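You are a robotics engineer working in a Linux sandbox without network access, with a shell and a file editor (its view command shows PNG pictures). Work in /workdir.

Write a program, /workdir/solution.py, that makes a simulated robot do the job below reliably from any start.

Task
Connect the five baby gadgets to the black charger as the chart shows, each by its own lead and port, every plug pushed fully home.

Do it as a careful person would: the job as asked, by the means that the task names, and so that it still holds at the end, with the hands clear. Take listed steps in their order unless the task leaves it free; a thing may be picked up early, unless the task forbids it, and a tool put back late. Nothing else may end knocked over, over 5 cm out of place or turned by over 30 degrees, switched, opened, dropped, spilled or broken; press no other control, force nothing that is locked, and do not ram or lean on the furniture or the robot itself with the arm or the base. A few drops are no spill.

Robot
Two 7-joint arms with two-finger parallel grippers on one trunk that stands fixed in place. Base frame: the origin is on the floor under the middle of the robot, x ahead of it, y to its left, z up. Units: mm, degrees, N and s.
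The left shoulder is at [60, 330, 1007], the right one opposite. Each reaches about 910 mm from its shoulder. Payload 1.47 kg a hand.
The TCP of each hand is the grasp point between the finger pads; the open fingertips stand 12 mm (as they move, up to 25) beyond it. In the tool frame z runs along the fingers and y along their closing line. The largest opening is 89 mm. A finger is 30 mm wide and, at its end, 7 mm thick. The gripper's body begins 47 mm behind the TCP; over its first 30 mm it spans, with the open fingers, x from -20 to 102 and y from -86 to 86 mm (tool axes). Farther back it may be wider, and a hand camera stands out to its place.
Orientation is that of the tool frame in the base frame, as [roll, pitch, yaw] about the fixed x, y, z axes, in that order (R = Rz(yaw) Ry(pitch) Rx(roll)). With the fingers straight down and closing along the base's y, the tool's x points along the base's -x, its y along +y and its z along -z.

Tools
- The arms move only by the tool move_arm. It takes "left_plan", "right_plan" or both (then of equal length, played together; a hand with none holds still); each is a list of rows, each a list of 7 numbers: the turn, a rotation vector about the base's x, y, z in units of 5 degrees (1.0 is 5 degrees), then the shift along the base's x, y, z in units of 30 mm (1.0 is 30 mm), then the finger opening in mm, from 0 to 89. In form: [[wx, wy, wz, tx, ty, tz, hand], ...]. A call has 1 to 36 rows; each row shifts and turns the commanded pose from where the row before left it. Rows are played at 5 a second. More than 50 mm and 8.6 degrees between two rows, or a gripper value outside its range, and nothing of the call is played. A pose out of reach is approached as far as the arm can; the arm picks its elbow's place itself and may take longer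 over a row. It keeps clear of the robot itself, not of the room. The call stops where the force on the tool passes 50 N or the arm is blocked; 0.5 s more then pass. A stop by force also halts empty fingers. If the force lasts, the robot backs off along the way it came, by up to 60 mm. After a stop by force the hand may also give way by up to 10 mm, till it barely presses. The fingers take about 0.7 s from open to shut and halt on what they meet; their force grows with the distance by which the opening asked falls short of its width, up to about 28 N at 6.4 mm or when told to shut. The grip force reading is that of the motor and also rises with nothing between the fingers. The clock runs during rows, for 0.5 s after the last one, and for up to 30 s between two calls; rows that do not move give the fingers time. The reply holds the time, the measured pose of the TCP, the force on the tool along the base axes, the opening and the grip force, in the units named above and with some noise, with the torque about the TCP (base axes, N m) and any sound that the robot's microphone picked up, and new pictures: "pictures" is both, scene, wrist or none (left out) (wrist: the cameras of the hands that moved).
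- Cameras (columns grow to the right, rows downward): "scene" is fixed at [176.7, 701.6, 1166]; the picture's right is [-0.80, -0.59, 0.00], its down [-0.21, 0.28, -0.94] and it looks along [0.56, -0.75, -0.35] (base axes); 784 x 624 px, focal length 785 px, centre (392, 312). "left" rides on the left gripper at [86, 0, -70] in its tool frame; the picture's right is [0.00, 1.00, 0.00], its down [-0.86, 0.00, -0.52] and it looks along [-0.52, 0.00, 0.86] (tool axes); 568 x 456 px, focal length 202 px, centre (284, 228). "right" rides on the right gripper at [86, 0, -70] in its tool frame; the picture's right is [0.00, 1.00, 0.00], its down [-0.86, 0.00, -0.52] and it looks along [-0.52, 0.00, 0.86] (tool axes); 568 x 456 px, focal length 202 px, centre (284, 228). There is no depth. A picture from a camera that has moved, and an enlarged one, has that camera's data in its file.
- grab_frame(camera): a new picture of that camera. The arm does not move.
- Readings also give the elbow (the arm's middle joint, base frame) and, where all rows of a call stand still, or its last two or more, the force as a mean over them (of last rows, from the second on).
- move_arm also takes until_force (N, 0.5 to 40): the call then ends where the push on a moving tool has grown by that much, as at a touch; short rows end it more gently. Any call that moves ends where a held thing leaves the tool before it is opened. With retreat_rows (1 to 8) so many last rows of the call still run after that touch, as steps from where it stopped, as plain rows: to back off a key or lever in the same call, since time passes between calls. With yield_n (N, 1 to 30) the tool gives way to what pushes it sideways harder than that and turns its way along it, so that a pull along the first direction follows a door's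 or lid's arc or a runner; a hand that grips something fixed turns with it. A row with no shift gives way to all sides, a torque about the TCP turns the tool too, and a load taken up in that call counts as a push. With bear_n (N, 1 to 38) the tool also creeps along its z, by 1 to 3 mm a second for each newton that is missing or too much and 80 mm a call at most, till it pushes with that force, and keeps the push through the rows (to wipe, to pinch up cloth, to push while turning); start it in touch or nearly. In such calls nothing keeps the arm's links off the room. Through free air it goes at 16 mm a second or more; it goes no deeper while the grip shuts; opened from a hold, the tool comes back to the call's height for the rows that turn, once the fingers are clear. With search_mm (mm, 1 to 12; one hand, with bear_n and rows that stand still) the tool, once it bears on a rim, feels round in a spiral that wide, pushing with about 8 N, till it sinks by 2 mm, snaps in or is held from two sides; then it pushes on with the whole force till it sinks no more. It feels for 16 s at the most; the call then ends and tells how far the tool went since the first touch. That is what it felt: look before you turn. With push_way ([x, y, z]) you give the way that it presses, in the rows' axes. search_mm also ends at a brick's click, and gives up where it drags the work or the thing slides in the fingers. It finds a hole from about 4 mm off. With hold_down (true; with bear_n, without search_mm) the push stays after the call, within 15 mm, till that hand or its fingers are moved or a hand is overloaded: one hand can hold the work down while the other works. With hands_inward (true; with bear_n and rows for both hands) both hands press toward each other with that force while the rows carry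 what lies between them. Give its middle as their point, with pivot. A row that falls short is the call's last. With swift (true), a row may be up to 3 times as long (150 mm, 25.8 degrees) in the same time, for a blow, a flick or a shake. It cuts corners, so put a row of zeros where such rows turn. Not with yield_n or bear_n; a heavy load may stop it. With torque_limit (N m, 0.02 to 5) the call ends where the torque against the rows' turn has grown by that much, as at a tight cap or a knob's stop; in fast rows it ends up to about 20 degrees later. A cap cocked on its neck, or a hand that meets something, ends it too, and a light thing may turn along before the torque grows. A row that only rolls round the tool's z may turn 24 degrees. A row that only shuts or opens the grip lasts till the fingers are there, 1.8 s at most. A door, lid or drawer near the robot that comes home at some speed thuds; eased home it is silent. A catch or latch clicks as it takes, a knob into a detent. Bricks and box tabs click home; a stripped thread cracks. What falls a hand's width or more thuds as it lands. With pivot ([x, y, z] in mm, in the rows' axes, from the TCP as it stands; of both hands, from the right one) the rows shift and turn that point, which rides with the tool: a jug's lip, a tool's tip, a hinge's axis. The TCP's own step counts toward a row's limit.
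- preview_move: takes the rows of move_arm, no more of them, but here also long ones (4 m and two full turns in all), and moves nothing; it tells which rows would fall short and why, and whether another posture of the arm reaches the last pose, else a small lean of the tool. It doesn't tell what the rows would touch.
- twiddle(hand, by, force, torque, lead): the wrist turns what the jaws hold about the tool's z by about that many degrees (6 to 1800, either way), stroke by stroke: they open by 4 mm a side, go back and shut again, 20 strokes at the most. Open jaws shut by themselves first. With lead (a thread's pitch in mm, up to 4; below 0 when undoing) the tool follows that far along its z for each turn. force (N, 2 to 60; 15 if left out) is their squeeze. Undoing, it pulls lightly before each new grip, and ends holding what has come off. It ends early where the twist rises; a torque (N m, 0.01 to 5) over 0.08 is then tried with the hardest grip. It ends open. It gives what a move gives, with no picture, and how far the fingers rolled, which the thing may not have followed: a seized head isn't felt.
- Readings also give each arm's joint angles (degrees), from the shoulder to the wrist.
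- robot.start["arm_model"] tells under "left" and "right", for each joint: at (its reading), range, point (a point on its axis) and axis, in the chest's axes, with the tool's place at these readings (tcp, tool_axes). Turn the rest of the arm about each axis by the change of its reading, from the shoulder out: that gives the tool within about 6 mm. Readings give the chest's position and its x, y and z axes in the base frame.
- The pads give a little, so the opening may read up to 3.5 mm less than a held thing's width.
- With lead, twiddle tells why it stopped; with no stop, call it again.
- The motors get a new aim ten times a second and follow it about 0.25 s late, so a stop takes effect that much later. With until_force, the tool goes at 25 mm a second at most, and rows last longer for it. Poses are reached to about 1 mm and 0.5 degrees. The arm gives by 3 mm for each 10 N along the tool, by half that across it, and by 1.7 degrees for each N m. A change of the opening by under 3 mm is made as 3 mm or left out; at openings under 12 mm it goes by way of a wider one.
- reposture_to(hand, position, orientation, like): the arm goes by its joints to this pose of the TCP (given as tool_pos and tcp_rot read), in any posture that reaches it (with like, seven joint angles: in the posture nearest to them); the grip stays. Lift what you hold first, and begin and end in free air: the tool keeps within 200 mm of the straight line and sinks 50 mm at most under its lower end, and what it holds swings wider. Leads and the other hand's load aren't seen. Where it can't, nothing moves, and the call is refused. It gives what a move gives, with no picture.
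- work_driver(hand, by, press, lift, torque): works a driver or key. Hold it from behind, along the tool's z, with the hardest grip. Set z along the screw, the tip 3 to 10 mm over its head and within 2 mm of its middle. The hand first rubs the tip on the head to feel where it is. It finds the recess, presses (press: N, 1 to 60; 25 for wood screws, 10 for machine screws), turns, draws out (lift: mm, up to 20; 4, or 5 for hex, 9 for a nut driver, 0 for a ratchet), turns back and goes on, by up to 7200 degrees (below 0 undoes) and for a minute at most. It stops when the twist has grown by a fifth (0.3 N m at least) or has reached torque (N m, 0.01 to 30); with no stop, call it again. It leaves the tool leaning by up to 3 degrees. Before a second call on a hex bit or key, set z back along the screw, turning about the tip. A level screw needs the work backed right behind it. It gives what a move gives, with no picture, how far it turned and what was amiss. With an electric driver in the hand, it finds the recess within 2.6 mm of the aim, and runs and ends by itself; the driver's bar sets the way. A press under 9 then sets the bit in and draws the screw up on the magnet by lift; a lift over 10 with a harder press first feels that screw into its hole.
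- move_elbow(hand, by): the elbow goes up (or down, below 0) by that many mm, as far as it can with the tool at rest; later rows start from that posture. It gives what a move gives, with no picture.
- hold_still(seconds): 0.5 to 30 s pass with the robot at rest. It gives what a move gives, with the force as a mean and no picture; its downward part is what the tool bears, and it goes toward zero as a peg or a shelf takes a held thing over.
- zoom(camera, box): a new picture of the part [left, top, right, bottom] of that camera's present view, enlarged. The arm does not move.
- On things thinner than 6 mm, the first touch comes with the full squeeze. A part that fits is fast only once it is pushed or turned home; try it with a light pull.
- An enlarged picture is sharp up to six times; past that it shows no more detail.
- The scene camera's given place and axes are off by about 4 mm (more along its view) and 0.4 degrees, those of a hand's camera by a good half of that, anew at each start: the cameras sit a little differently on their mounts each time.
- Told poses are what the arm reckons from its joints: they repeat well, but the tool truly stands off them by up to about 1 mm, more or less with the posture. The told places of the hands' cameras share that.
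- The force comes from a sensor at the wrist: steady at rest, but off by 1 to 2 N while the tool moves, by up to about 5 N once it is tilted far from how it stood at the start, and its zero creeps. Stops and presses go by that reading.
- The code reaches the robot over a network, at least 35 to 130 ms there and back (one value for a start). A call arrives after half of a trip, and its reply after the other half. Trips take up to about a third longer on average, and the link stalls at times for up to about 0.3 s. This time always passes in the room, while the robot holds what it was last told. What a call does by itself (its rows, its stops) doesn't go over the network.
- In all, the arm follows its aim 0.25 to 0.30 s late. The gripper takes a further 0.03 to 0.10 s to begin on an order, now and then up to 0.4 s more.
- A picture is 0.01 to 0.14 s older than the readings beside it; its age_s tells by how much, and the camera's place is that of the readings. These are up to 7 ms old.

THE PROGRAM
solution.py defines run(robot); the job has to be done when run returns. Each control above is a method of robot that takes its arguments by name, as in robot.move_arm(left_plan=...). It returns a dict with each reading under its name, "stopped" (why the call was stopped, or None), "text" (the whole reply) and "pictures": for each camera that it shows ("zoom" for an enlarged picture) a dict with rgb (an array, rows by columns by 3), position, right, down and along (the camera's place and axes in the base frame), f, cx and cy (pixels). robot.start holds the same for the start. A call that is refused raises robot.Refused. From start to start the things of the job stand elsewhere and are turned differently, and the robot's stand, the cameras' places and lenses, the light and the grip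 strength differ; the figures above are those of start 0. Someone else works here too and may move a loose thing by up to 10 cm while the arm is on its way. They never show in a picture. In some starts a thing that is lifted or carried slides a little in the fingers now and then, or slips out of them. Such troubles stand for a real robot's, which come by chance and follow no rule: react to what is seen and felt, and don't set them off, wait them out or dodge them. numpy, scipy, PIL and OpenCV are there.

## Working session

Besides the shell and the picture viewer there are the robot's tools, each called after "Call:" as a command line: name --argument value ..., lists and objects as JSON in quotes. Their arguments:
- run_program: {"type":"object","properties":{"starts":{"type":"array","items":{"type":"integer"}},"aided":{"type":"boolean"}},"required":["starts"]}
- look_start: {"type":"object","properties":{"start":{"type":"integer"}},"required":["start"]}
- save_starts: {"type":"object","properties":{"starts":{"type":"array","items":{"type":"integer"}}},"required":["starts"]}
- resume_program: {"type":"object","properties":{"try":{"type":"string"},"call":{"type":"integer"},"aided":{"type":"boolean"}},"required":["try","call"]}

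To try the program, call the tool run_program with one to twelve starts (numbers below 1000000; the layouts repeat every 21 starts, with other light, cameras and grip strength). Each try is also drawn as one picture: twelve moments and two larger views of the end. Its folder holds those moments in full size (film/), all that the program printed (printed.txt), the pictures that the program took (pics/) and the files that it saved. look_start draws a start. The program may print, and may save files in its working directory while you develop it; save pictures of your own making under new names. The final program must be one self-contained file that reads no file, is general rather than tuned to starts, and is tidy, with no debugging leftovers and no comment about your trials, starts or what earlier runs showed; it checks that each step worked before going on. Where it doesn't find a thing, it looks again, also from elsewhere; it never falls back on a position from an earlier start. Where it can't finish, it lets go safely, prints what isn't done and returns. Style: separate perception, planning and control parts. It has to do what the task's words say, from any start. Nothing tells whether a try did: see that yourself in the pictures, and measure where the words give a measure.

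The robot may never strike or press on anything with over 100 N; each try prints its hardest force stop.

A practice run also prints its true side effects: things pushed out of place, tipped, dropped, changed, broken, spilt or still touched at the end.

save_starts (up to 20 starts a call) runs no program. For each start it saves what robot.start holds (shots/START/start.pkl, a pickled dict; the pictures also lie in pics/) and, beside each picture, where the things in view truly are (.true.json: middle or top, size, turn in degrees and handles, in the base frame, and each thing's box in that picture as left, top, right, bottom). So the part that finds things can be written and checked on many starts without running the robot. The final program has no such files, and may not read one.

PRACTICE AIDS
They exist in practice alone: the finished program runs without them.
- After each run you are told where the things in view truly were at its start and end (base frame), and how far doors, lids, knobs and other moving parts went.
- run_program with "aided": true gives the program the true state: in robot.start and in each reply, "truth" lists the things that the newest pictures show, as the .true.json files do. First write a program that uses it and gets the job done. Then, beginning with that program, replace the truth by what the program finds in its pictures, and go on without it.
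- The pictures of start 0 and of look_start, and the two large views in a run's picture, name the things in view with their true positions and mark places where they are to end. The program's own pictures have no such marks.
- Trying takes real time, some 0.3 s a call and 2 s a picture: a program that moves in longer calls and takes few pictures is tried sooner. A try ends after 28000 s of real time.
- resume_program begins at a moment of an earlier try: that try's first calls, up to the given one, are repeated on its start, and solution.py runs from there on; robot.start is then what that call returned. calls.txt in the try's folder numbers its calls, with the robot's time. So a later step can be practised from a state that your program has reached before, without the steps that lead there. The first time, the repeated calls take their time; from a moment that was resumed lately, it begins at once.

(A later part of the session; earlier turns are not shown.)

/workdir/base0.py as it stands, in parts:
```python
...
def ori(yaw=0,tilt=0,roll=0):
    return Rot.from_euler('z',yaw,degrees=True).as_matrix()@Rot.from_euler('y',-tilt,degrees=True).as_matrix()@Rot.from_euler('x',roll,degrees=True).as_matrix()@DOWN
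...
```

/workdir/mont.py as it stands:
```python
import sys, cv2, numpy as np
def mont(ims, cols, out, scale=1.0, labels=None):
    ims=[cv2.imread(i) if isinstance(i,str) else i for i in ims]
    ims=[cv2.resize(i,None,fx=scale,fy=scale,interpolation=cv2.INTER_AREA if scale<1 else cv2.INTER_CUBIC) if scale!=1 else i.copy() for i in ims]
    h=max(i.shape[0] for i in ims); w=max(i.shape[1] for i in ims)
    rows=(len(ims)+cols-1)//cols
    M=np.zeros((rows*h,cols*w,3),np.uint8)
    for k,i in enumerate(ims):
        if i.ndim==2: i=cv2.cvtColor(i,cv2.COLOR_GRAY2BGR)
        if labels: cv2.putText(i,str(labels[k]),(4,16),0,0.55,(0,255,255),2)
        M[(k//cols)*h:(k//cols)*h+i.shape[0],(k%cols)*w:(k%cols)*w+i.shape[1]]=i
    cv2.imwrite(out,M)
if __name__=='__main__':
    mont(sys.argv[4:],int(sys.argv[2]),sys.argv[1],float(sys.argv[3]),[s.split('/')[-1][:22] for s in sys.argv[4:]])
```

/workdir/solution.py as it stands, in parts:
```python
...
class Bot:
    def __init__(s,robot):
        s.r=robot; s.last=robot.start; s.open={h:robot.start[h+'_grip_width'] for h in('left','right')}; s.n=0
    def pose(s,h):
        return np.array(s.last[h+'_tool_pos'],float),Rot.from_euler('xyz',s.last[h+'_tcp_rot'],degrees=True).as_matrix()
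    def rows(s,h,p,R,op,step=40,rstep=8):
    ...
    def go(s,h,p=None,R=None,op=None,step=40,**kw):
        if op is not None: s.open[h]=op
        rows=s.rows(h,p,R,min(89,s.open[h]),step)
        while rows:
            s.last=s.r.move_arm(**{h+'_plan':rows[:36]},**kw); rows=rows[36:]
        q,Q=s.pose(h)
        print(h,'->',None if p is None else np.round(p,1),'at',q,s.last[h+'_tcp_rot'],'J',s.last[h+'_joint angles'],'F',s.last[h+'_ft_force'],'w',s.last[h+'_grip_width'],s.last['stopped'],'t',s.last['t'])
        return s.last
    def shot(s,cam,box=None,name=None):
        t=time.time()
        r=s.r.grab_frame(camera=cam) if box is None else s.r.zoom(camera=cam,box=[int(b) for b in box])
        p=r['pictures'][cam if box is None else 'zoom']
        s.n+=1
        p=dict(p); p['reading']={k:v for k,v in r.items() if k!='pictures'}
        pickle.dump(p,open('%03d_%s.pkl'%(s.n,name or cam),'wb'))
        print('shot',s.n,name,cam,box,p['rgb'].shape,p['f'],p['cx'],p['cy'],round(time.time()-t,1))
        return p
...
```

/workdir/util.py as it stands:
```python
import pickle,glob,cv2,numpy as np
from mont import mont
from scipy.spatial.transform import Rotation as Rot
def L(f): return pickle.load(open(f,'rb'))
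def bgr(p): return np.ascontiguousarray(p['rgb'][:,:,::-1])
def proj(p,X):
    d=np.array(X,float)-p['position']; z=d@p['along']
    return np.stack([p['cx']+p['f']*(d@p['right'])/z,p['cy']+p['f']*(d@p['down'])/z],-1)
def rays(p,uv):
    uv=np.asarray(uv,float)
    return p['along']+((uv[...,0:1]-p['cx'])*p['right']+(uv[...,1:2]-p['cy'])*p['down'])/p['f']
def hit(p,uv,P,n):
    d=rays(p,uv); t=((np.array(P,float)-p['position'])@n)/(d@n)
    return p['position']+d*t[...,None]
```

View /workdir/v/a.png

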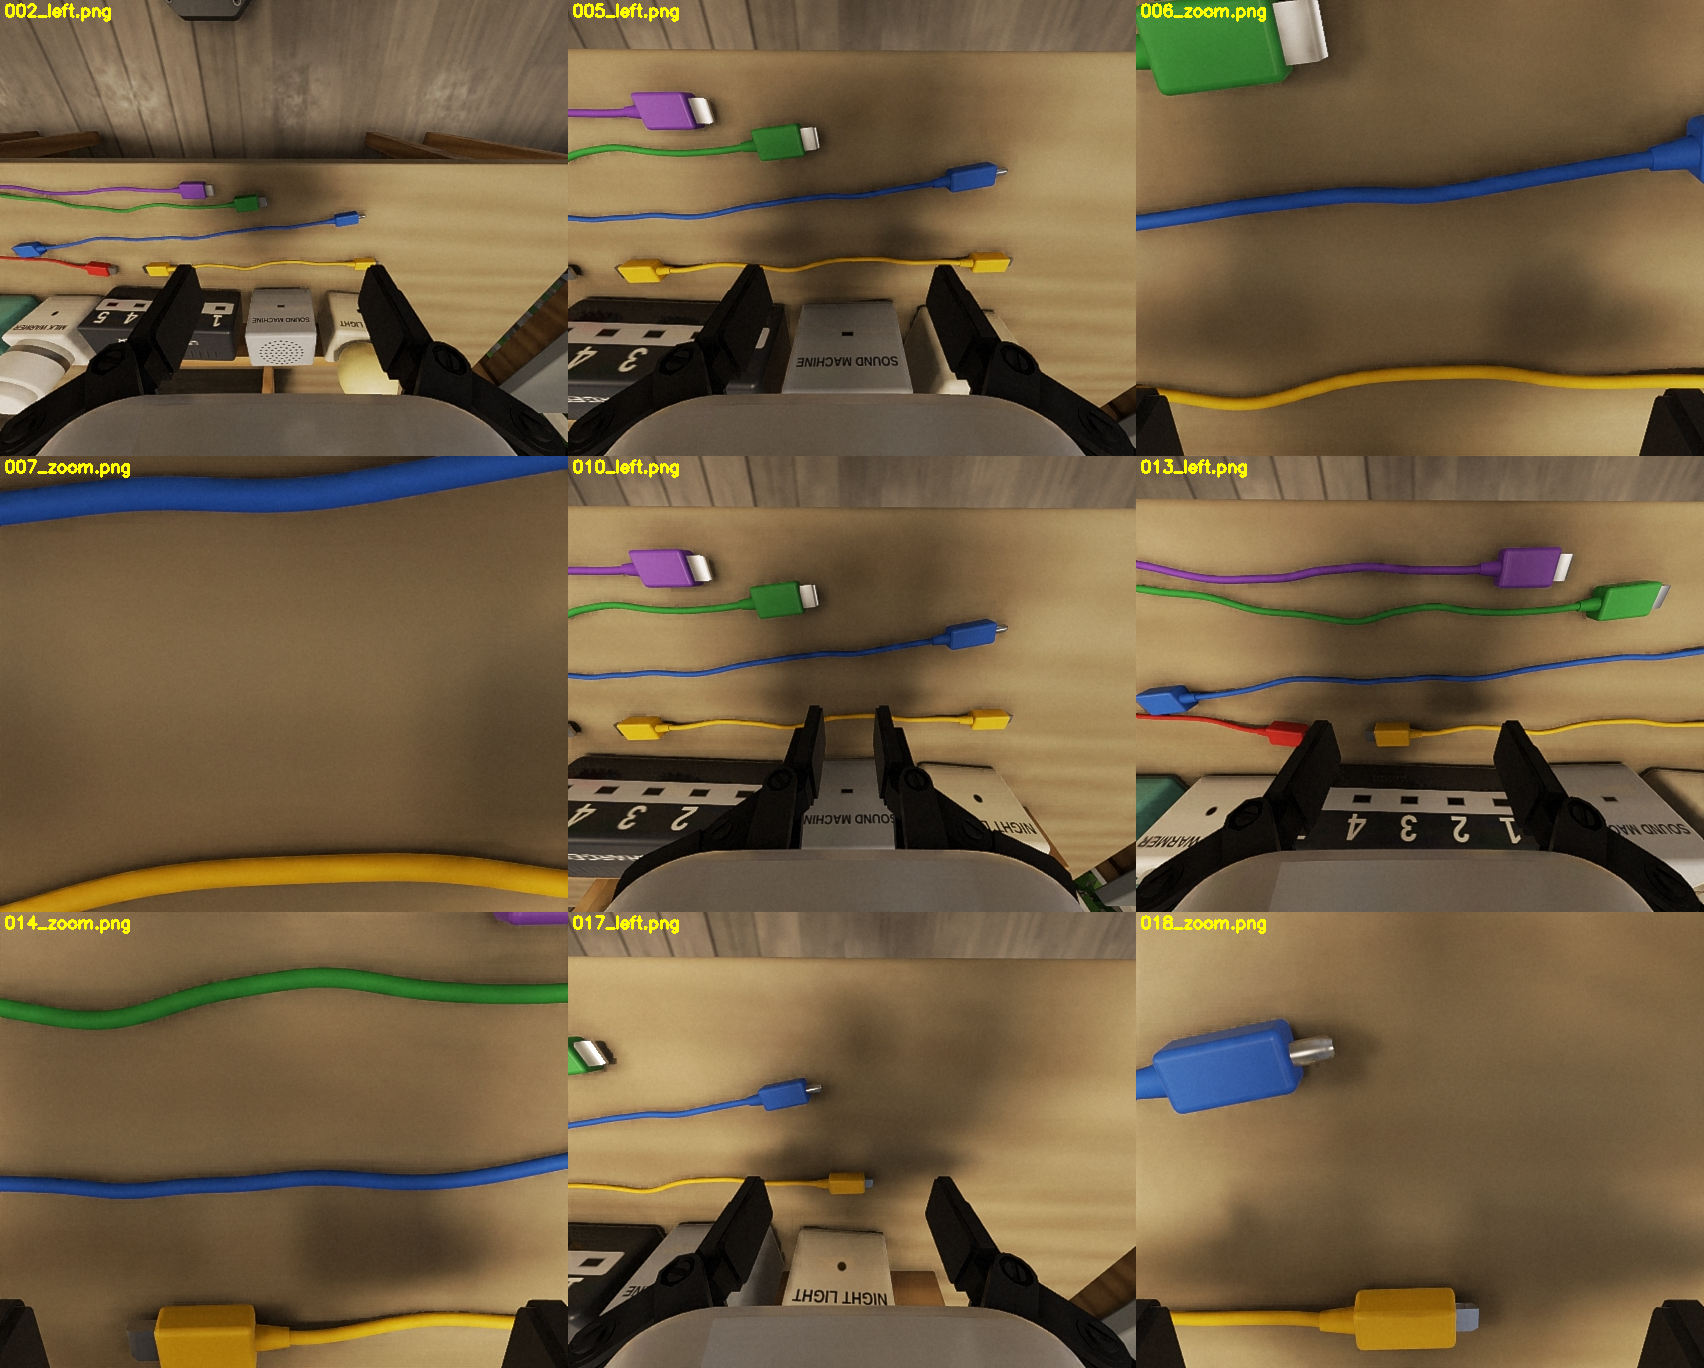

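View /workdir/v/b.png

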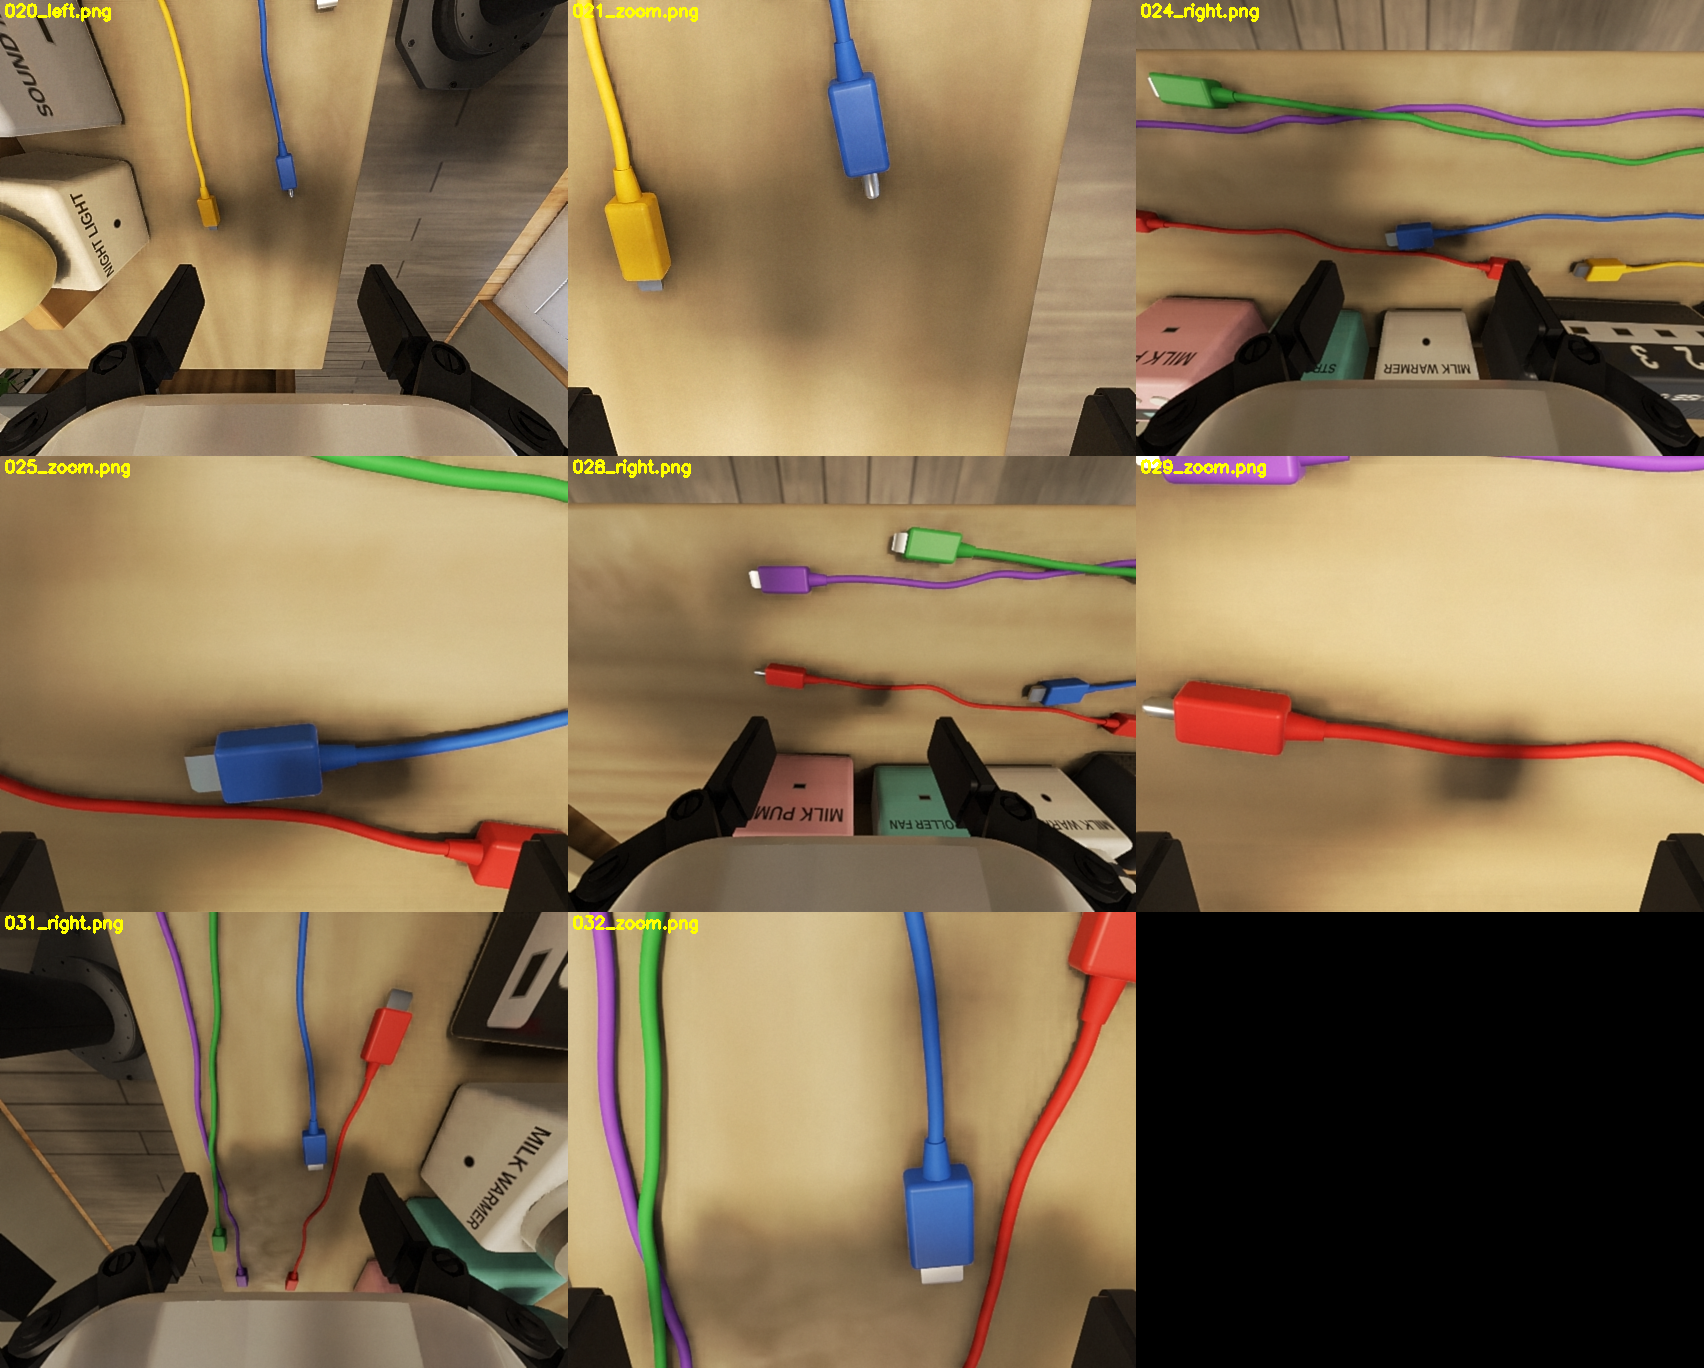

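View /workdir/v/c.png

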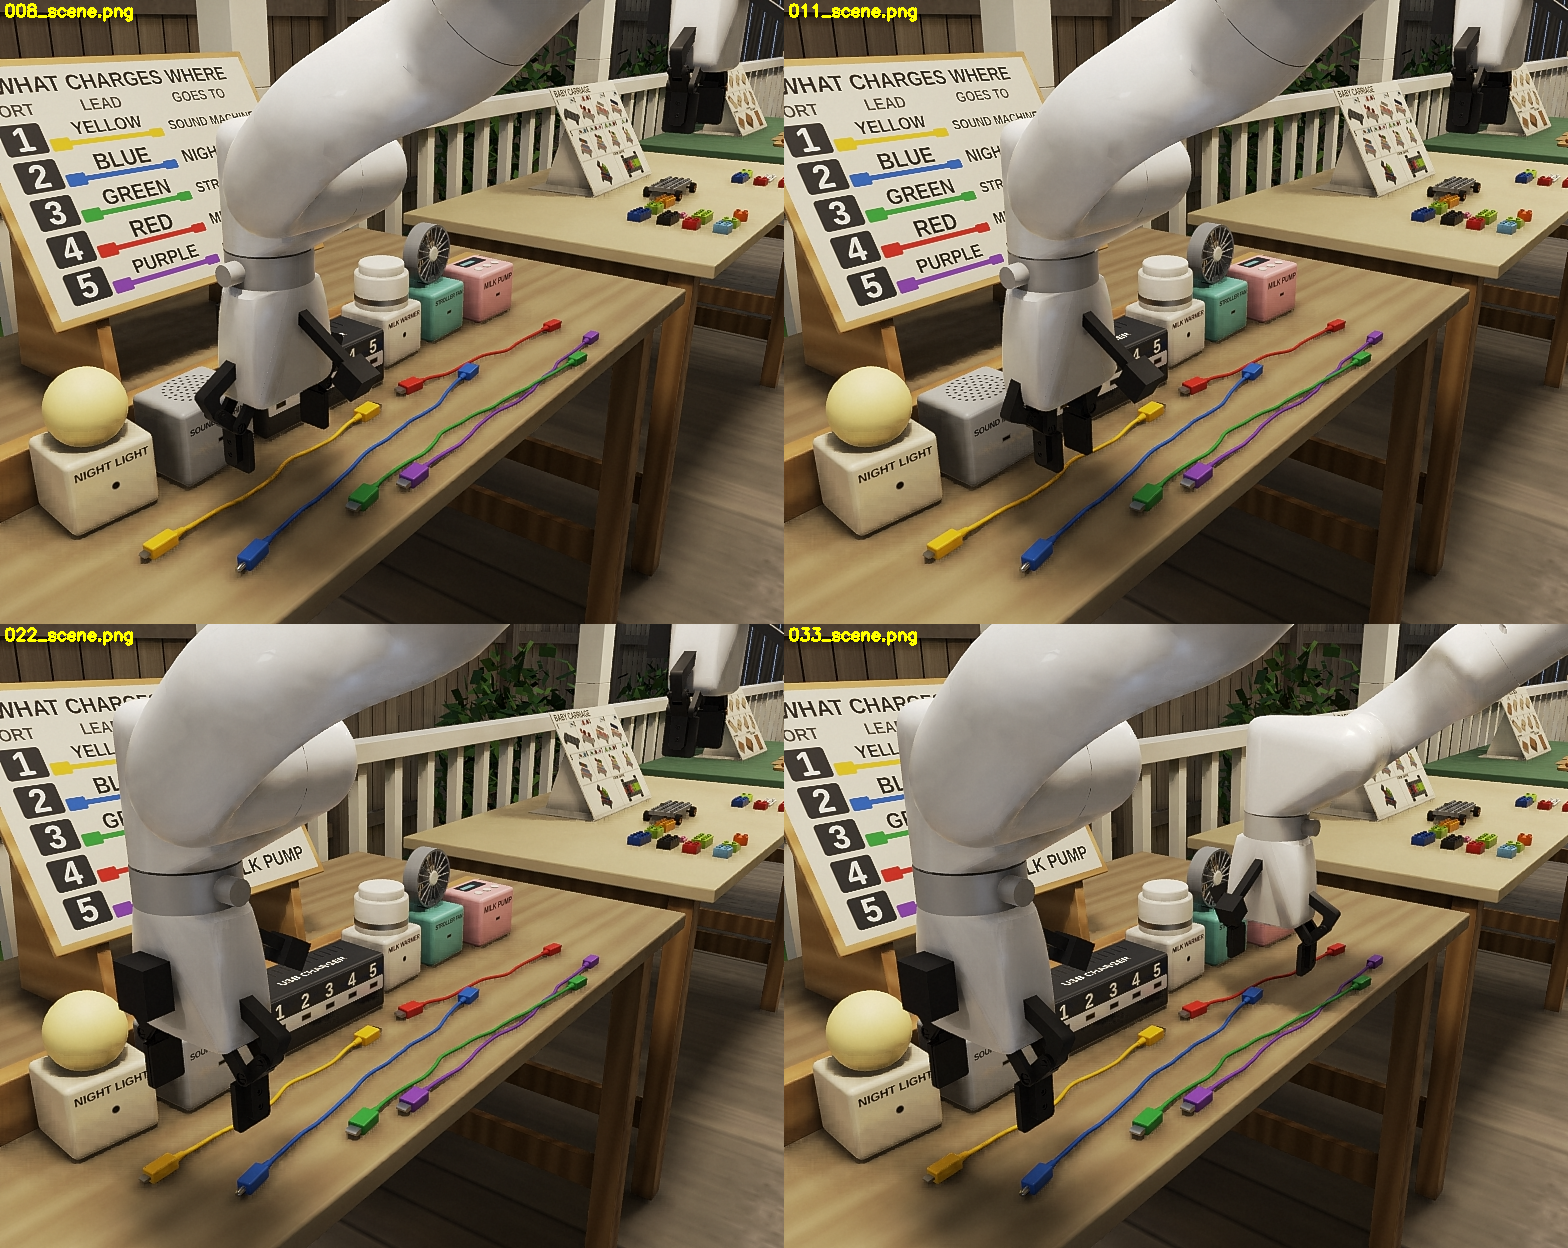

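```bash
cd /workdir; rm v/a.png v/b.png v/c.png; python3 -c "
from util import *
from base0 import ori
fs=sorted(glob.glob('runs/004_start0/*.pkl'))
print(L(fs[0])['reading'].keys(), L(fs[0])['reading']['text'])
ims=[]
for f in fs[:6]:
    p=L(f); im=bgr(p)
    q=np.array([600,130,900.]); Q=ori(36.5 if 'side' in f else 126.5)
    a=Q[:,0] if 'side' in f else Q[:,1]
    st=10 if 'z.pkl' in f else 20
    im=(255*(im/255.)**0.6).astype(np.uint8)
    ov=im.copy()
    for i in range(-100,121,st):
        cv2.line(ov,tuple(proj(p,q+a*i+Q[:,2]*20).astype(int)),tuple(proj(p,q+a*i+Q[:,2]*-240).astype(int)),(0,0,255) if i==0 else (0,255,0),1)
    for j in range(-240,21,st):
        cv2.line(ov,tuple(proj(p,q+a*-100+Q[:,2]*j).astype(int)),tuple(proj(p,q+a*120+Q[:,2]*j).astype(int)),(0,0,255) if j%100==0 else (0,255,0),1)
    ims.append(cv2.addWeighted(im,0.6,ov,0.4,0))
mont(ims[1:5],2,'v/a.png',1,[f[-12:] for f in fs[1:5]])
mont([bgr(L(f))[::-1,::-1] for f in fs if '_gz' in f or 'tip' in f],3,'v/b.png',0.8)
"
```

```text
dict_keys(['stopped', 'text', '2.20 times; it has an f, cx and cy of its own', 'truth']) 2.20 times; it has an f, cx and cy of its own
```

View /workdir/v/a.png

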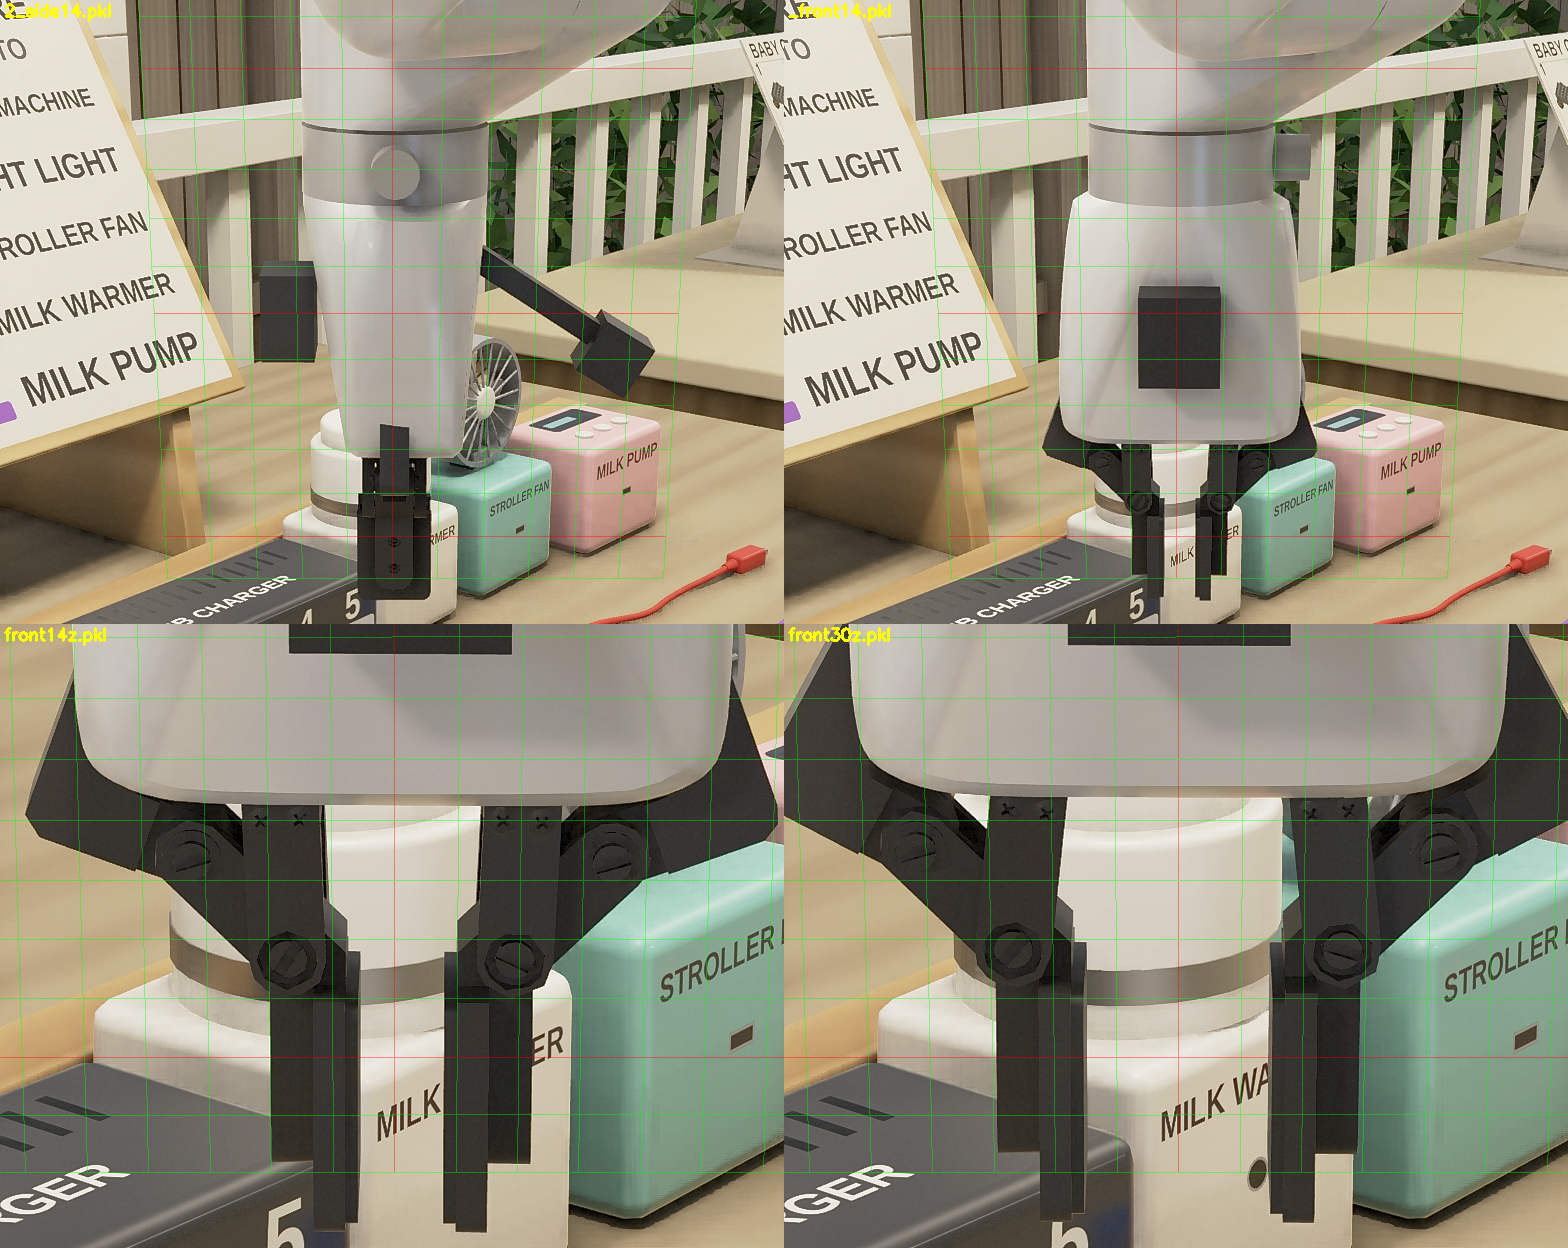

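View /workdir/v/b.png

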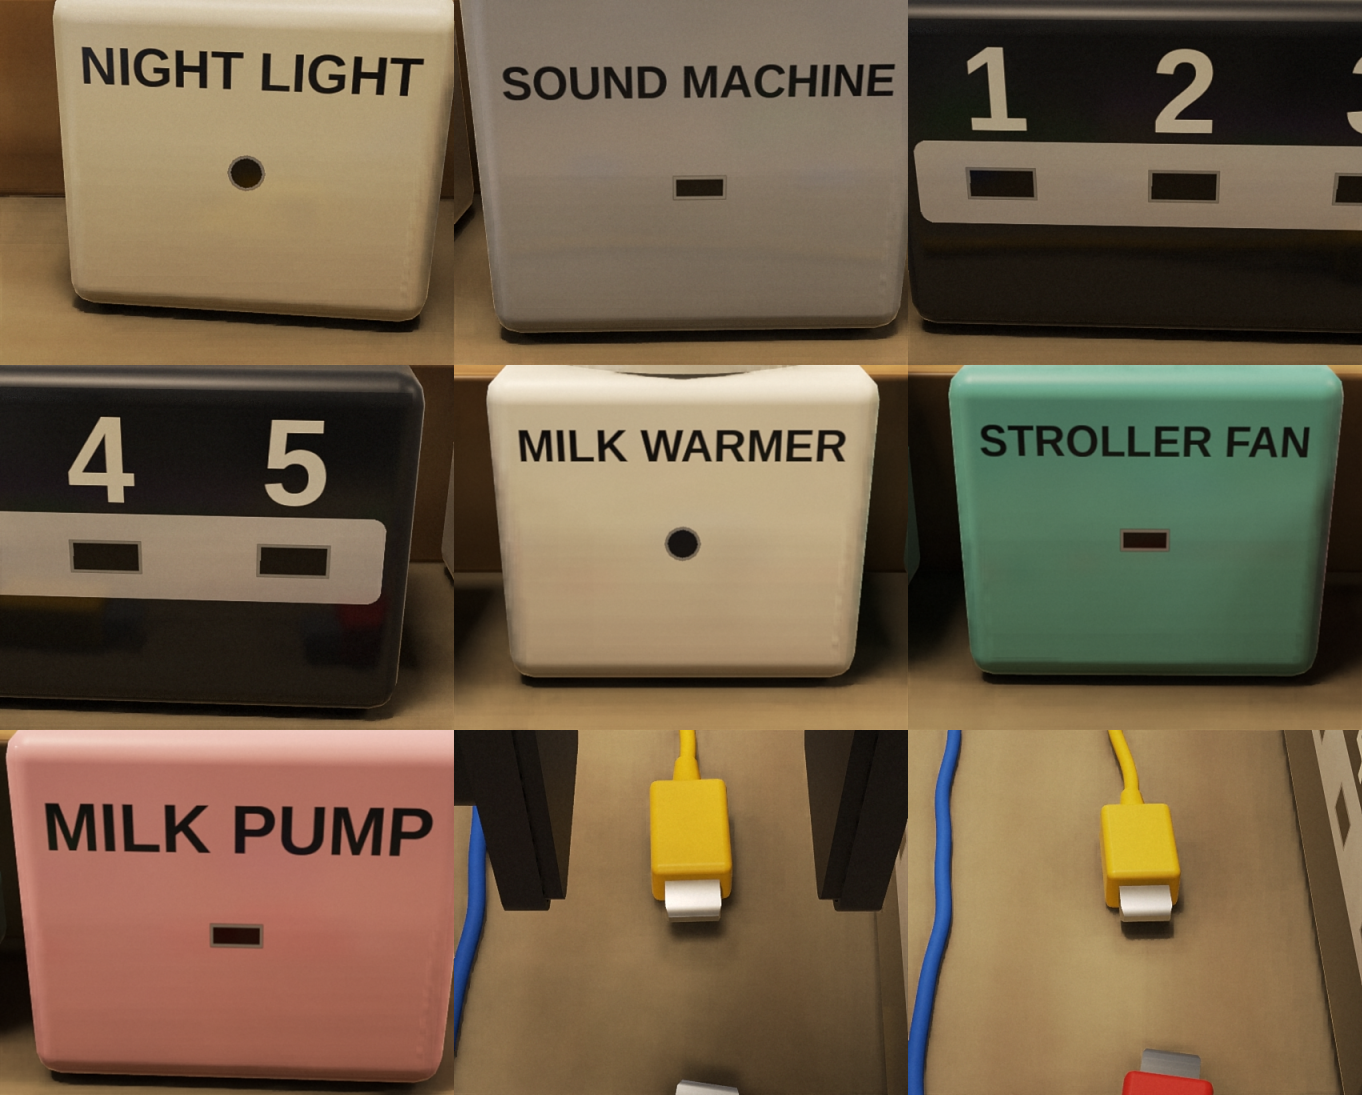

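```bash
cd /workdir; cat >> util.py <<'E'
def rect(p,O,a,b,wa,wb,res):
    ua=np.arange(-wa,wa,res)+res/2; ub=np.arange(-wb,wb,res)+res/2
    X=np.array(O,float)+ua[None,:,None]*np.array(a)+ub[:,None,None]*np.array(b)
    uv=(proj(p,X)-0.5).astype(np.float32)
    return cv2.remap(bgr(p),uv[...,0],uv[...,1],cv2.INTER_LINEAR)
def grid(im,wa,wb,res,st):
    ov=im.copy()
    for i in np.arange(-(wa//st)*st,wa,st): cv2.line(ov,(int((i+wa)/res),0),(int((i+wa)/res),9999),(0,0,255) if i==0 else (255,255,255),1)
    for i in np.arange(-(wb//st)*st,wb,st): cv2.line(ov,(0,int((i+wb)/res)),(9999,int((i+wb)/res)),(0,0,255) if i==0 else (255,255,255),1)
    return cv2.addWeighted(im,0.75,ov,0.25,0)
def tri(obs):
    A=np.zeros((3,3));b=np.zeros(3)
    for p,uv in obs:
        d=rays(p,uv); d/=np.linalg.norm(d); M=np.eye(3)-np.outer(d,d); A+=M; b+=M@p['position']
    return np.linalg.solve(A,b)
E
cat > base1.py <<'E'
import numpy as np, cv2, pickle, time
from scipy.spatial.transform import Rotation as Rot
DOWN=np.diag([-1.,1.,-1.])
def ori(yaw=0,tilt=0,roll=0):
    return Rot.from_euler('z',yaw,degrees=True).as_matrix()@Rot.from_euler('x',roll,degrees=True).as_matrix()@Rot.from_euler('y',-tilt,degrees=True).as_matrix()@DOWN
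def proj(p,X):
    d=np.array(X,float)-p['position']; z=d@p['along']
    return np.array([p['cx']+p['f']*(d@p['right'])/z,p['cy']+p['f']*(d@p['down'])/z])
def dirv(yaw): return np.array([np.cos(np.radians(yaw)),np.sin(np.radians(yaw)),0])
class Bot:
    def __init__(s,robot):
        s.r=robot; s.last=robot.start; s.open={h:robot.start[h+'_grip_width'] for h in('left','right')}; s.n=0
    def pose(s,h):
        return np.array(s.last[h+'_tool_pos'],float),Rot.from_euler('xyz',s.last[h+'_tcp_rot'],degrees=True).as_matrix()
    def rows(s,h,p,R,op,step=40,rstep=8):
        p0,R0=s.pose(h)
        p=p0 if p is None else np.array(p,float); R=R0 if R is None else R
        w=np.degrees(Rot.from_matrix(R@R0.T).as_rotvec()); d=p-p0
        n=max(1,int(np.ceil(max(np.linalg.norm(d)/step,np.linalg.norm(w)/rstep))))
        return [[*(w/n/5),*(d/n/30),op] for _ in range(n)]
    def rep(s,h,tag):
        l=s.last
        print(tag,h[0],'at',l[h+'_tool_pos'],l[h+'_tcp_rot'],'F',l[h+'_ft_force'],'T',l[h+'_ft_torque'],'w',l[h+'_grip_width'],l[h+'_gripper_force'],l['stopped'] or '','t',l['t'],[x for x in l['text'].split('\n') if not x.startswith(('left','right','chest','t:'))] or '')
    def raw(s,h,rows,tag='raw',**kw):
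        s.last=s.r.move_arm(**{h+'_plan':rows},**kw); s.rep(h,tag); return s.last
    def rel(s,h,d,n=1,still=2,tag='rel',**kw):
        op=min(89,s.open[h])
        return s.raw(h,[[0,0,0,*(np.array(d)/30/n),op]]*n+[[0,0,0,0,0,0,op]]*still,tag,**kw)
    def grip(s,h,op):
        s.open[h]=op; return s.rel(h,[0,0,0],1,2,'grip')
    def go(s,h,p=None,R=None,op=None,step=40,still=2,**kw):
        if op is not None: s.open[h]=op
        op=min(89,s.open[h])
        rows=s.rows(h,p,R,op,step)+[[0,0,0,0,0,0,op]]*still
        while rows:
            s.last=s.r.move_arm(**{h+'_plan':rows[:36]},**kw); rows=rows[36:]
        s.rep(h,'go %s'%(None if p is None else np.round(p,1)))
        return s.last
    def shot(s,cam,box=None,name=None):
        r=s.r.grab_frame(camera=cam) if box is None else s.r.zoom(camera=cam,box=[int(b) for b in box])
        p=r['pictures'][cam if box is None else 'zoom']
        s.n+=1
        p=dict(p); p['reading']={k:v for k,v in s.last.items() if k!='pictures'}; p['truth']=r.get('truth')
        pickle.dump(p,open('%03d_%s.pkl'%(s.n,name or cam),'wb'))
        return p
    def zoomat(b,cam,X,k,name=None):
        if cam=='scene': p=b.r.start['pictures']['scene']; W,H=784,624
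        else:
            q,Q=b.pose(cam); W,H=568,456
            p=dict(position=q+Q@[86,0,-70],right=Q@[0,1,0],down=Q@[-.855,0,-.518],along=Q@[-.518,0,.855],f=202.2,cx=284,cy=228)
        u=proj(p,X); w=W/k/2; h=H/k/2
        u=np.clip(u,[w,h],[W-w,H-h])
        return b.shot(cam,[u[0]-w,u[1]-h,u[0]+w,u[1]+h],name)
E
cat base1.py > solution.py; cat >> solution.py <<'E'
def run(robot):
    b=Bot(robot)
    for name,c,yaw,h in [('Sb',(596,329),101,'left'),('Lg',(575,207),97,'left'),('Sp',(566,-296),-90,'right')]:
        c=np.array([*c,746.]); d=dirv(yaw)
        R=ori(yaw)
        b.go(h,c+[0,0,50]+d*86,R,op=89); b.zoomat(h,c,4,name+'top')
        b.go(h,c+[0,0,50]+d*20,R,op=89); b.zoomat(h,c,6,name+'mid')
        R=ori(0,30)
        b.go(h,c+[0,0,55]+dirv(0)*10,R,op=89); b.zoomat(h,c,6,name+'side')
        b.go(h,[500,c[1],950],ori(0))
    for y in (365,249,130,20,-84,-190,-300):
        h='left' if y>0 else 'right'
        if y==-84: b.go('left',[450,300,950],ori(0))
        for dy,z in((-40,800),(40,800),(0,880)):
            b.go(h,[660,y+dy,z],ori(0,15),op=89)
            b.zoomat(h,[722,y,778],4.5,'gz%d'%y)
E
python3 -c "
from util import *
p=L('runs/003_start0/003_left.pkl');print(p['reading'].keys())"
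```

```text
dict_keys(['stopped', 'text', 'taken', 'truth'])
```

Call:
run_program --starts '[0]' --aided true

```text
start 0: the program ran to its end; ended at 80 s after 64 calls; force stops 0; side effects: none; picture: runs/005_start0/film.png
truly, at the start (base frame, mm): yellow lead middle [674.0, 219.0, 743.0]; large yellow plug middle [679.0, 71.0, 746.0], turned -178.0 degrees; small yellow plug middle [669.0, 365.0, 746.0], turned 2.0 degrees; blue lead middle [623.0, 118.0, 743.0]; large blue plug middle [644.0, -93.0, 746.0], turned -173.0 degrees; small blue plug middle [596.0, 329.0, 746.0], turned 11.0 degrees; green lead middle [573.0, -4.0, 744.0]; large green plug middle [575.0, 207.0, 746.0], turned 7.0 degrees; small green plug middle [550.0, -214.0, 746.0], turned 174.0 degrees; red lead middle [655.0, -162.0, 743.0]; large red plug middle [679.0, -17.0, 746.0], turned -9.0 degrees; small red plug middle [631.0, -308.0, 746.0], turned 171.0 degrees; purple lead middle [562.0, -75.0, 743.0]; large purple plug middle [559.0, 148.0, 746.0], turned 1.0 degrees; small purple plug middle [566.0, -296.0, 746.0], turned 180.0 degrees; sound machine middle [759.0, 249.0, 781.0], turned -88.0 degrees
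truly, at the end (base frame, mm): yellow lead middle [674.0, 219.0, 743.0]; large yellow plug middle [679.0, 71.0, 746.0], turned -178.0 degrees; small yellow plug middle [669.0, 365.0, 746.0], turned 2.0 degrees; blue lead middle [623.0, 118.0, 743.0]; large blue plug middle [644.0, -93.0, 746.0], turned -173.0 degrees; small blue plug middle [596.0, 329.0, 746.0], turned 11.0 degrees; green lead middle [573.0, -4.0, 744.0]; large green plug middle [575.0, 207.0, 746.0], turned 7.0 degrees; small green plug middle [550.0, -214.0, 746.0], turned 174.0 degrees; red lead middle [655.0, -162.0, 743.0]; large red plug middle [679.0, -17.0, 746.0], turned -9.0 degrees; small red plug middle [631.0, -308.0, 746.0], turned 171.0 degrees; purple lead middle [562.0, -75.0, 743.0]; large purple plug middle [559.0, 148.0, 746.0], turned 1.0 degrees; small purple plug middle [566.0, -296.0, 746.0], turned 180.0 degrees; milk pump middle [759.0, -305.0, 779.0], turned -93.0 degrees
[-0.1, 0.2, 0.0] T [-0.04, -0.01, 0.0] w 88.8 0.0  t 40.8 
go [660 209 800] l at [659.7, 208.9, 800.2] [179.9, 14.7, 179.8] F [-0.1, 0.3, -0.1] T [-0.06, -0.04, -0.02] w 88.8 0.1  t 43.1 
go [660 289 800] l at [660.0, 289.7, 800.0] [-179.8, 15.0, 179.9] F [0.0, 0.1, 0.0] T [-0.04, -0.01, -0.01] w 88.8 0.0  t 45.0 
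go [660 249 880] l at [660.1, 248.7, 880.1] [179.9, 14.9, -179.7] F [-0.2, 0.0, -0.2] T [-0.02, -0.04, -0.01] w 88.8 0.0  t 46.9 
go [660  90 800] l at [660.1, 90.0, 800.2] [180.0, 15.3, 179.9] F [-0.1, 0.2, 0.0] T [-0.06, -0.02, -0.02] w 88.8 0.1  t 49.1 
go [660 170 800] l at [659.8, 169.8, 799.9] [179.8, 14.7, 180.0] F [0.0, 0.1, 0.0] T [-0.04, -0.01, 0.0] w 88.8 0.1  t 51.0 
go [660 130 880] l at [660.6, 129.6, 879.8] [-179.6, 15.2, -179.9] F [-0.1, 0.0, 0.0] T [-0.02, -0.02, -0.01] w 88.8 0.0  t 52.8 
go [660 -20 800] l at [659.7, -19.3, 800.0] [179.7, 15.0, 179.8] F [-0.3, 0.1, 0.0] T [-0.04, -0.04, -0.01] w 88.8 0.1  t 55.1 
go [660  60 800] l at [660.1, 59.8, 800.2] [-180.0, 14.8, 179.9] F [0.1, 0.2, 0.1] T [-0.05, 0.01, -0.02] w 88.8 0.0  t 56.7 
go [660  20 880] l at [659.8, 19.8, 879.9] [-179.9, 15.0, 179.9] F [-0.2, 0.3, -0.1] T [-0.06, -0.03, -0.03] w 88.8 0.0  t 58.5 
go [450 300 950] l at [449.8, 300.0, 950.0] [180.0, 0.3, -179.9] F [-0.1, 0.1, 0.4] T [0.0, -0.02, 0.0] w 88.8 0.0  t 61.6 
go [ 660 -124  800] r at [659.7, -123.8, 799.6] [179.8, 14.9, 179.8] F [0.4, -0.4, -0.6] T [0.06, 0.03, 0.01] w 88.8 0.0  t 64.1 
go [660 -44 800] r at [660.3, -43.7, 800.0] [-179.9, 15.1, 180.0] F [0.1, -0.1, -0.5] T [0.02, -0.01, 0.0] w 88.8 0.0  t 65.8 
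go [660 -84 880] r at [659.4, -84.6, 881.1] [180.0, 15.1, 180.0] F [0.1, -0.1, -0.4] T [0.02, 0.0, -0.01] w 88.8 0.0  t 67.6 
go [ 660 -230  800] r at [660.0, -230.2, 799.5] [-179.9, 15.1, 180.0] F [0.4, -0.3, -0.7] T [0.04, 0.04, 0.0] w 88.8 0.0  t 69.8 
go [ 660 -150  800] r at [660.1, -149.9, 800.0] [-179.9, 15.1, 180.0] F [0.2, -0.3, -0.5] T [0.04, 0.01, 0.01] w 88.8 0.1  t 71.7 
go [ 660 -190  880] r at [660.3, -190.1, 880.2] [179.7, 14.8, -180.0] F [0.2, -0.1, -0.7] T [0.01, 0.0, 0.0] w 88.8 0.1  t 73.5 
go [ 660 -340  800] r at [659.4, -340.2, 800.3] [-179.8, 15.0, -179.8] F [0.0, -0.1, -0.6] T [0.02, -0.02, 0.0] w 88.8 0.0  t 75.7 
go [ 660 -260  800] r at [660.2, -260.1, 799.8] [-179.8, 15.0, -179.8] F [0.5, -0.1, -0.6] T [0.01, 0.05, 0.0] w 88.8 0.1  t 77.6 
go [ 660 -300  880] r at [659.7, -300.4, 879.9] [179.9, 14.9, 179.7] F [0.2, -0.2, -0.4] T [0.03, 0.03, 0.0] w 88.8 0.2  t 79.5
```

```bash
cd /workdir; cat > an1.py <<'E'
from util import *
fs=sorted(glob.glob('runs/005_start0/*.pkl'))
def blobs(p):
    g=p['rgb'].astype(np.float32).max(2)
    bg=cv2.morphologyEx(g,cv2.MORPH_CLOSE,np.ones((61,61),np.uint8))
    m=(g<0.42*bg).astype(np.uint8)
    n,lab,st,c=cv2.connectedComponentsWithStats(m)
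    out=[]
    for i in range(1,n):
        if st[i,4]>150 and st[i,4]<3000:
            cs=cv2.findContours((lab==i).astype(np.uint8),0,1)[0][0]
            if st[i,4]/cv2.contourArea(cv2.convexHull(cs))>0.95 and st[i,3]>8: out.append((c[i]+0.5,st[i,4]))
    return out
ims=[]
for y in (365,249,130,20,-84,-190,-300):
    ps=[L(f) for f in fs if f.endswith('gz%d.pkl'%y)]
    bl=[blobs(p) for p in ps]
    res=[]
    for a in bl[0]:
      for b in bl[1]:
        for c in bl[2]:
            X=tri(list(zip(ps,[a[0],b[0],c[0]])))
            e=max(np.linalg.norm(proj(p,X)-u[0]) for p,u in zip(ps,[a,b,c]))
            if e<5 and 765<X[2]<785: res.append(X); print(y,X.round(2),round(e,1))
ims=[]
for n,c,yaw in [('Sb',(596,329),101),('Lg',(575,207),97),('Sp',(566,-296),-90)]:
    p=L([f for f in fs if n+'top' in f][0]); d=np.array([np.cos(np.radians(yaw)),np.sin(np.radians(yaw)),0])
    ims.append(grid(rect(p,[*c,748],d,np.cross(d,[0,0,1]),35,15,0.1),35,15,0.1,5))
    p=L([f for f in fs if n+'side' in f][0])
    ims.append(grid(rect(p,[*c,746],d,[0,0,-1],35,15,0.1),35,15,0.1,5))
mont(ims,2,'v/a.png')
E
python3 an1.py
```

```text
365 [730.92 359.82 779.65] 0.4
249 [719.93 245.44 779.51] 0.4
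130 [722.38 120.11 779.67] 1.0
20 [716.06   6.31 779.59] 0.8
-84 [736.4  -85.39 777.34] 1.2
-190 [ 736.05 -194.28  777.26] 0.9
-300 [ 719.73 -304.43  776.87] 0.8
```

View /workdir/v/a.png

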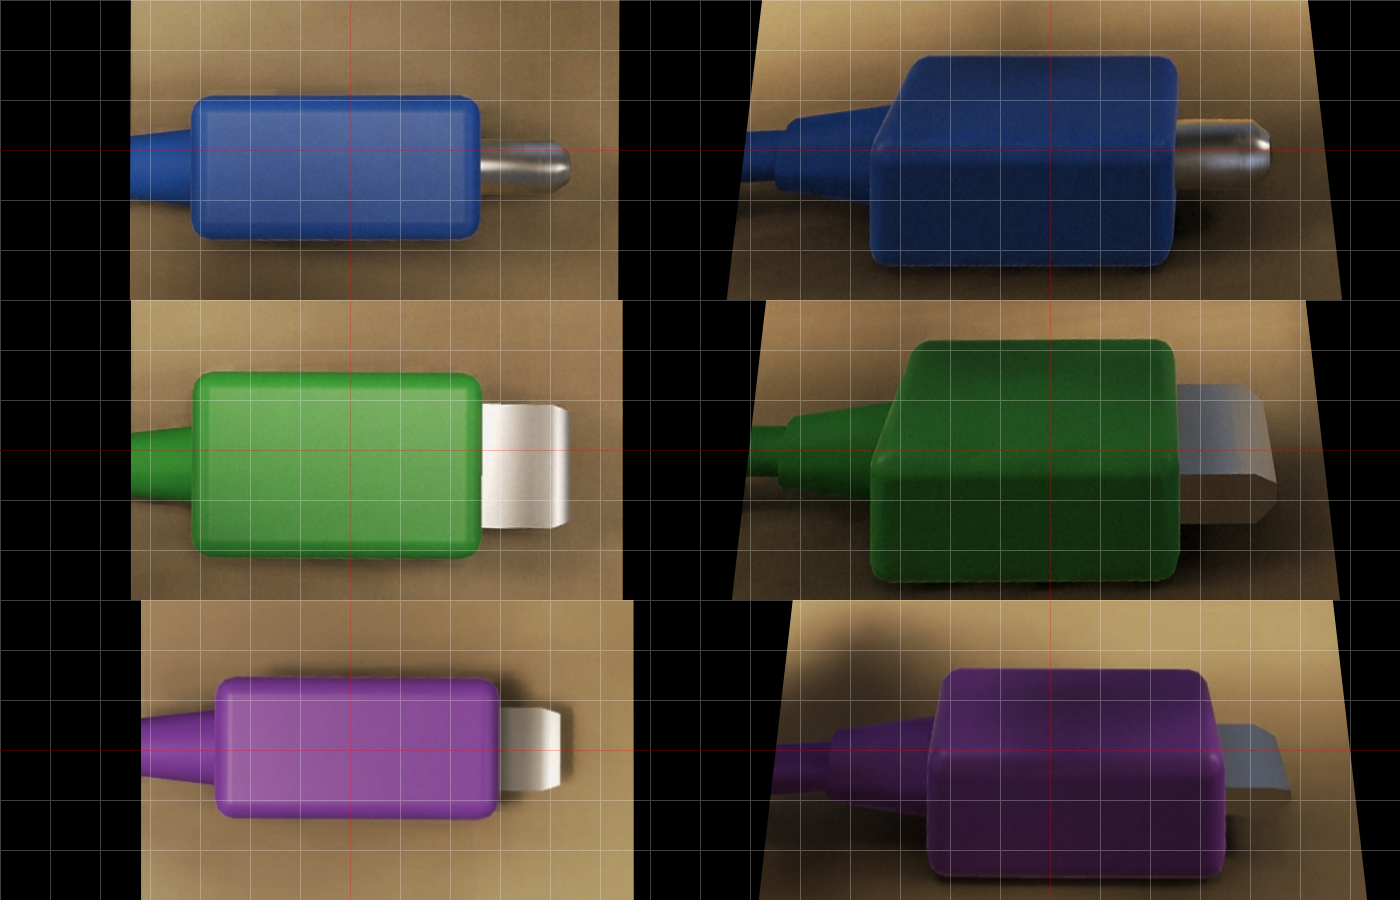

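```bash
cd /workdir; cat > an2.py <<'E'
from util import *
fs=sorted(glob.glob('runs/005_start0/*.pkl'))
S={365:[730.92,359.82,779.65],249:[719.93,245.44,779.51],130:[722.38,120.11,779.67],20:[716.06,6.31,779.59],-84:[736.4,-85.39,777.34],-190:[736.05,-194.28,777.26],-300:[719.73,-304.43,776.87]}
ims=[]
for y,X in S.items():
    ps=[L(f) for f in fs if f.endswith('gz%d.pkl'%y)]
    out=[]
    for p in ps:
        sc=[]
        ys=np.arange(-12,12,0.25)
        for a in ys:
            r=np.array([np.sin(np.radians(a)),-np.cos(np.radians(a)),0])
            im=rect(p,np.array(X)+[0,0,20],r,[0,0,-1],36,9,0.2).astype(float).sum(2)
            sc.append((np.diff(im.mean(1))**2).sum())
        out.append(ys[np.argmax(sc)])
    a=np.median(out); print(y,out)
    r=np.array([np.sin(np.radians(a)),-np.cos(np.radians(a)),0])
    ims.append(grid(rect(ps[1],X,r,[0,0,-1],52,48,0.25),52,48,0.25,10))
mont(ims,4,'v/a.png')
E
python3 an2.py
```

```text
365 [np.float64(-6.75), np.float64(-7.0), np.float64(-6.75)]
249 [np.float64(1.5), np.float64(1.5), np.float64(1.5)]
130 [np.float64(-1.5), np.float64(-2.75), np.float64(-3.0)]
20 [np.float64(-2.75), np.float64(-3.0), np.float64(-3.0)]
-84 [np.float64(-0.5), np.float64(-0.5), np.float64(-0.25)]
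-190 [np.float64(-0.5), np.float64(-0.5), np.float64(-0.25)]
-300 [np.float64(-3.75), np.float64(-3.75), np.float64(-3.5)]
```

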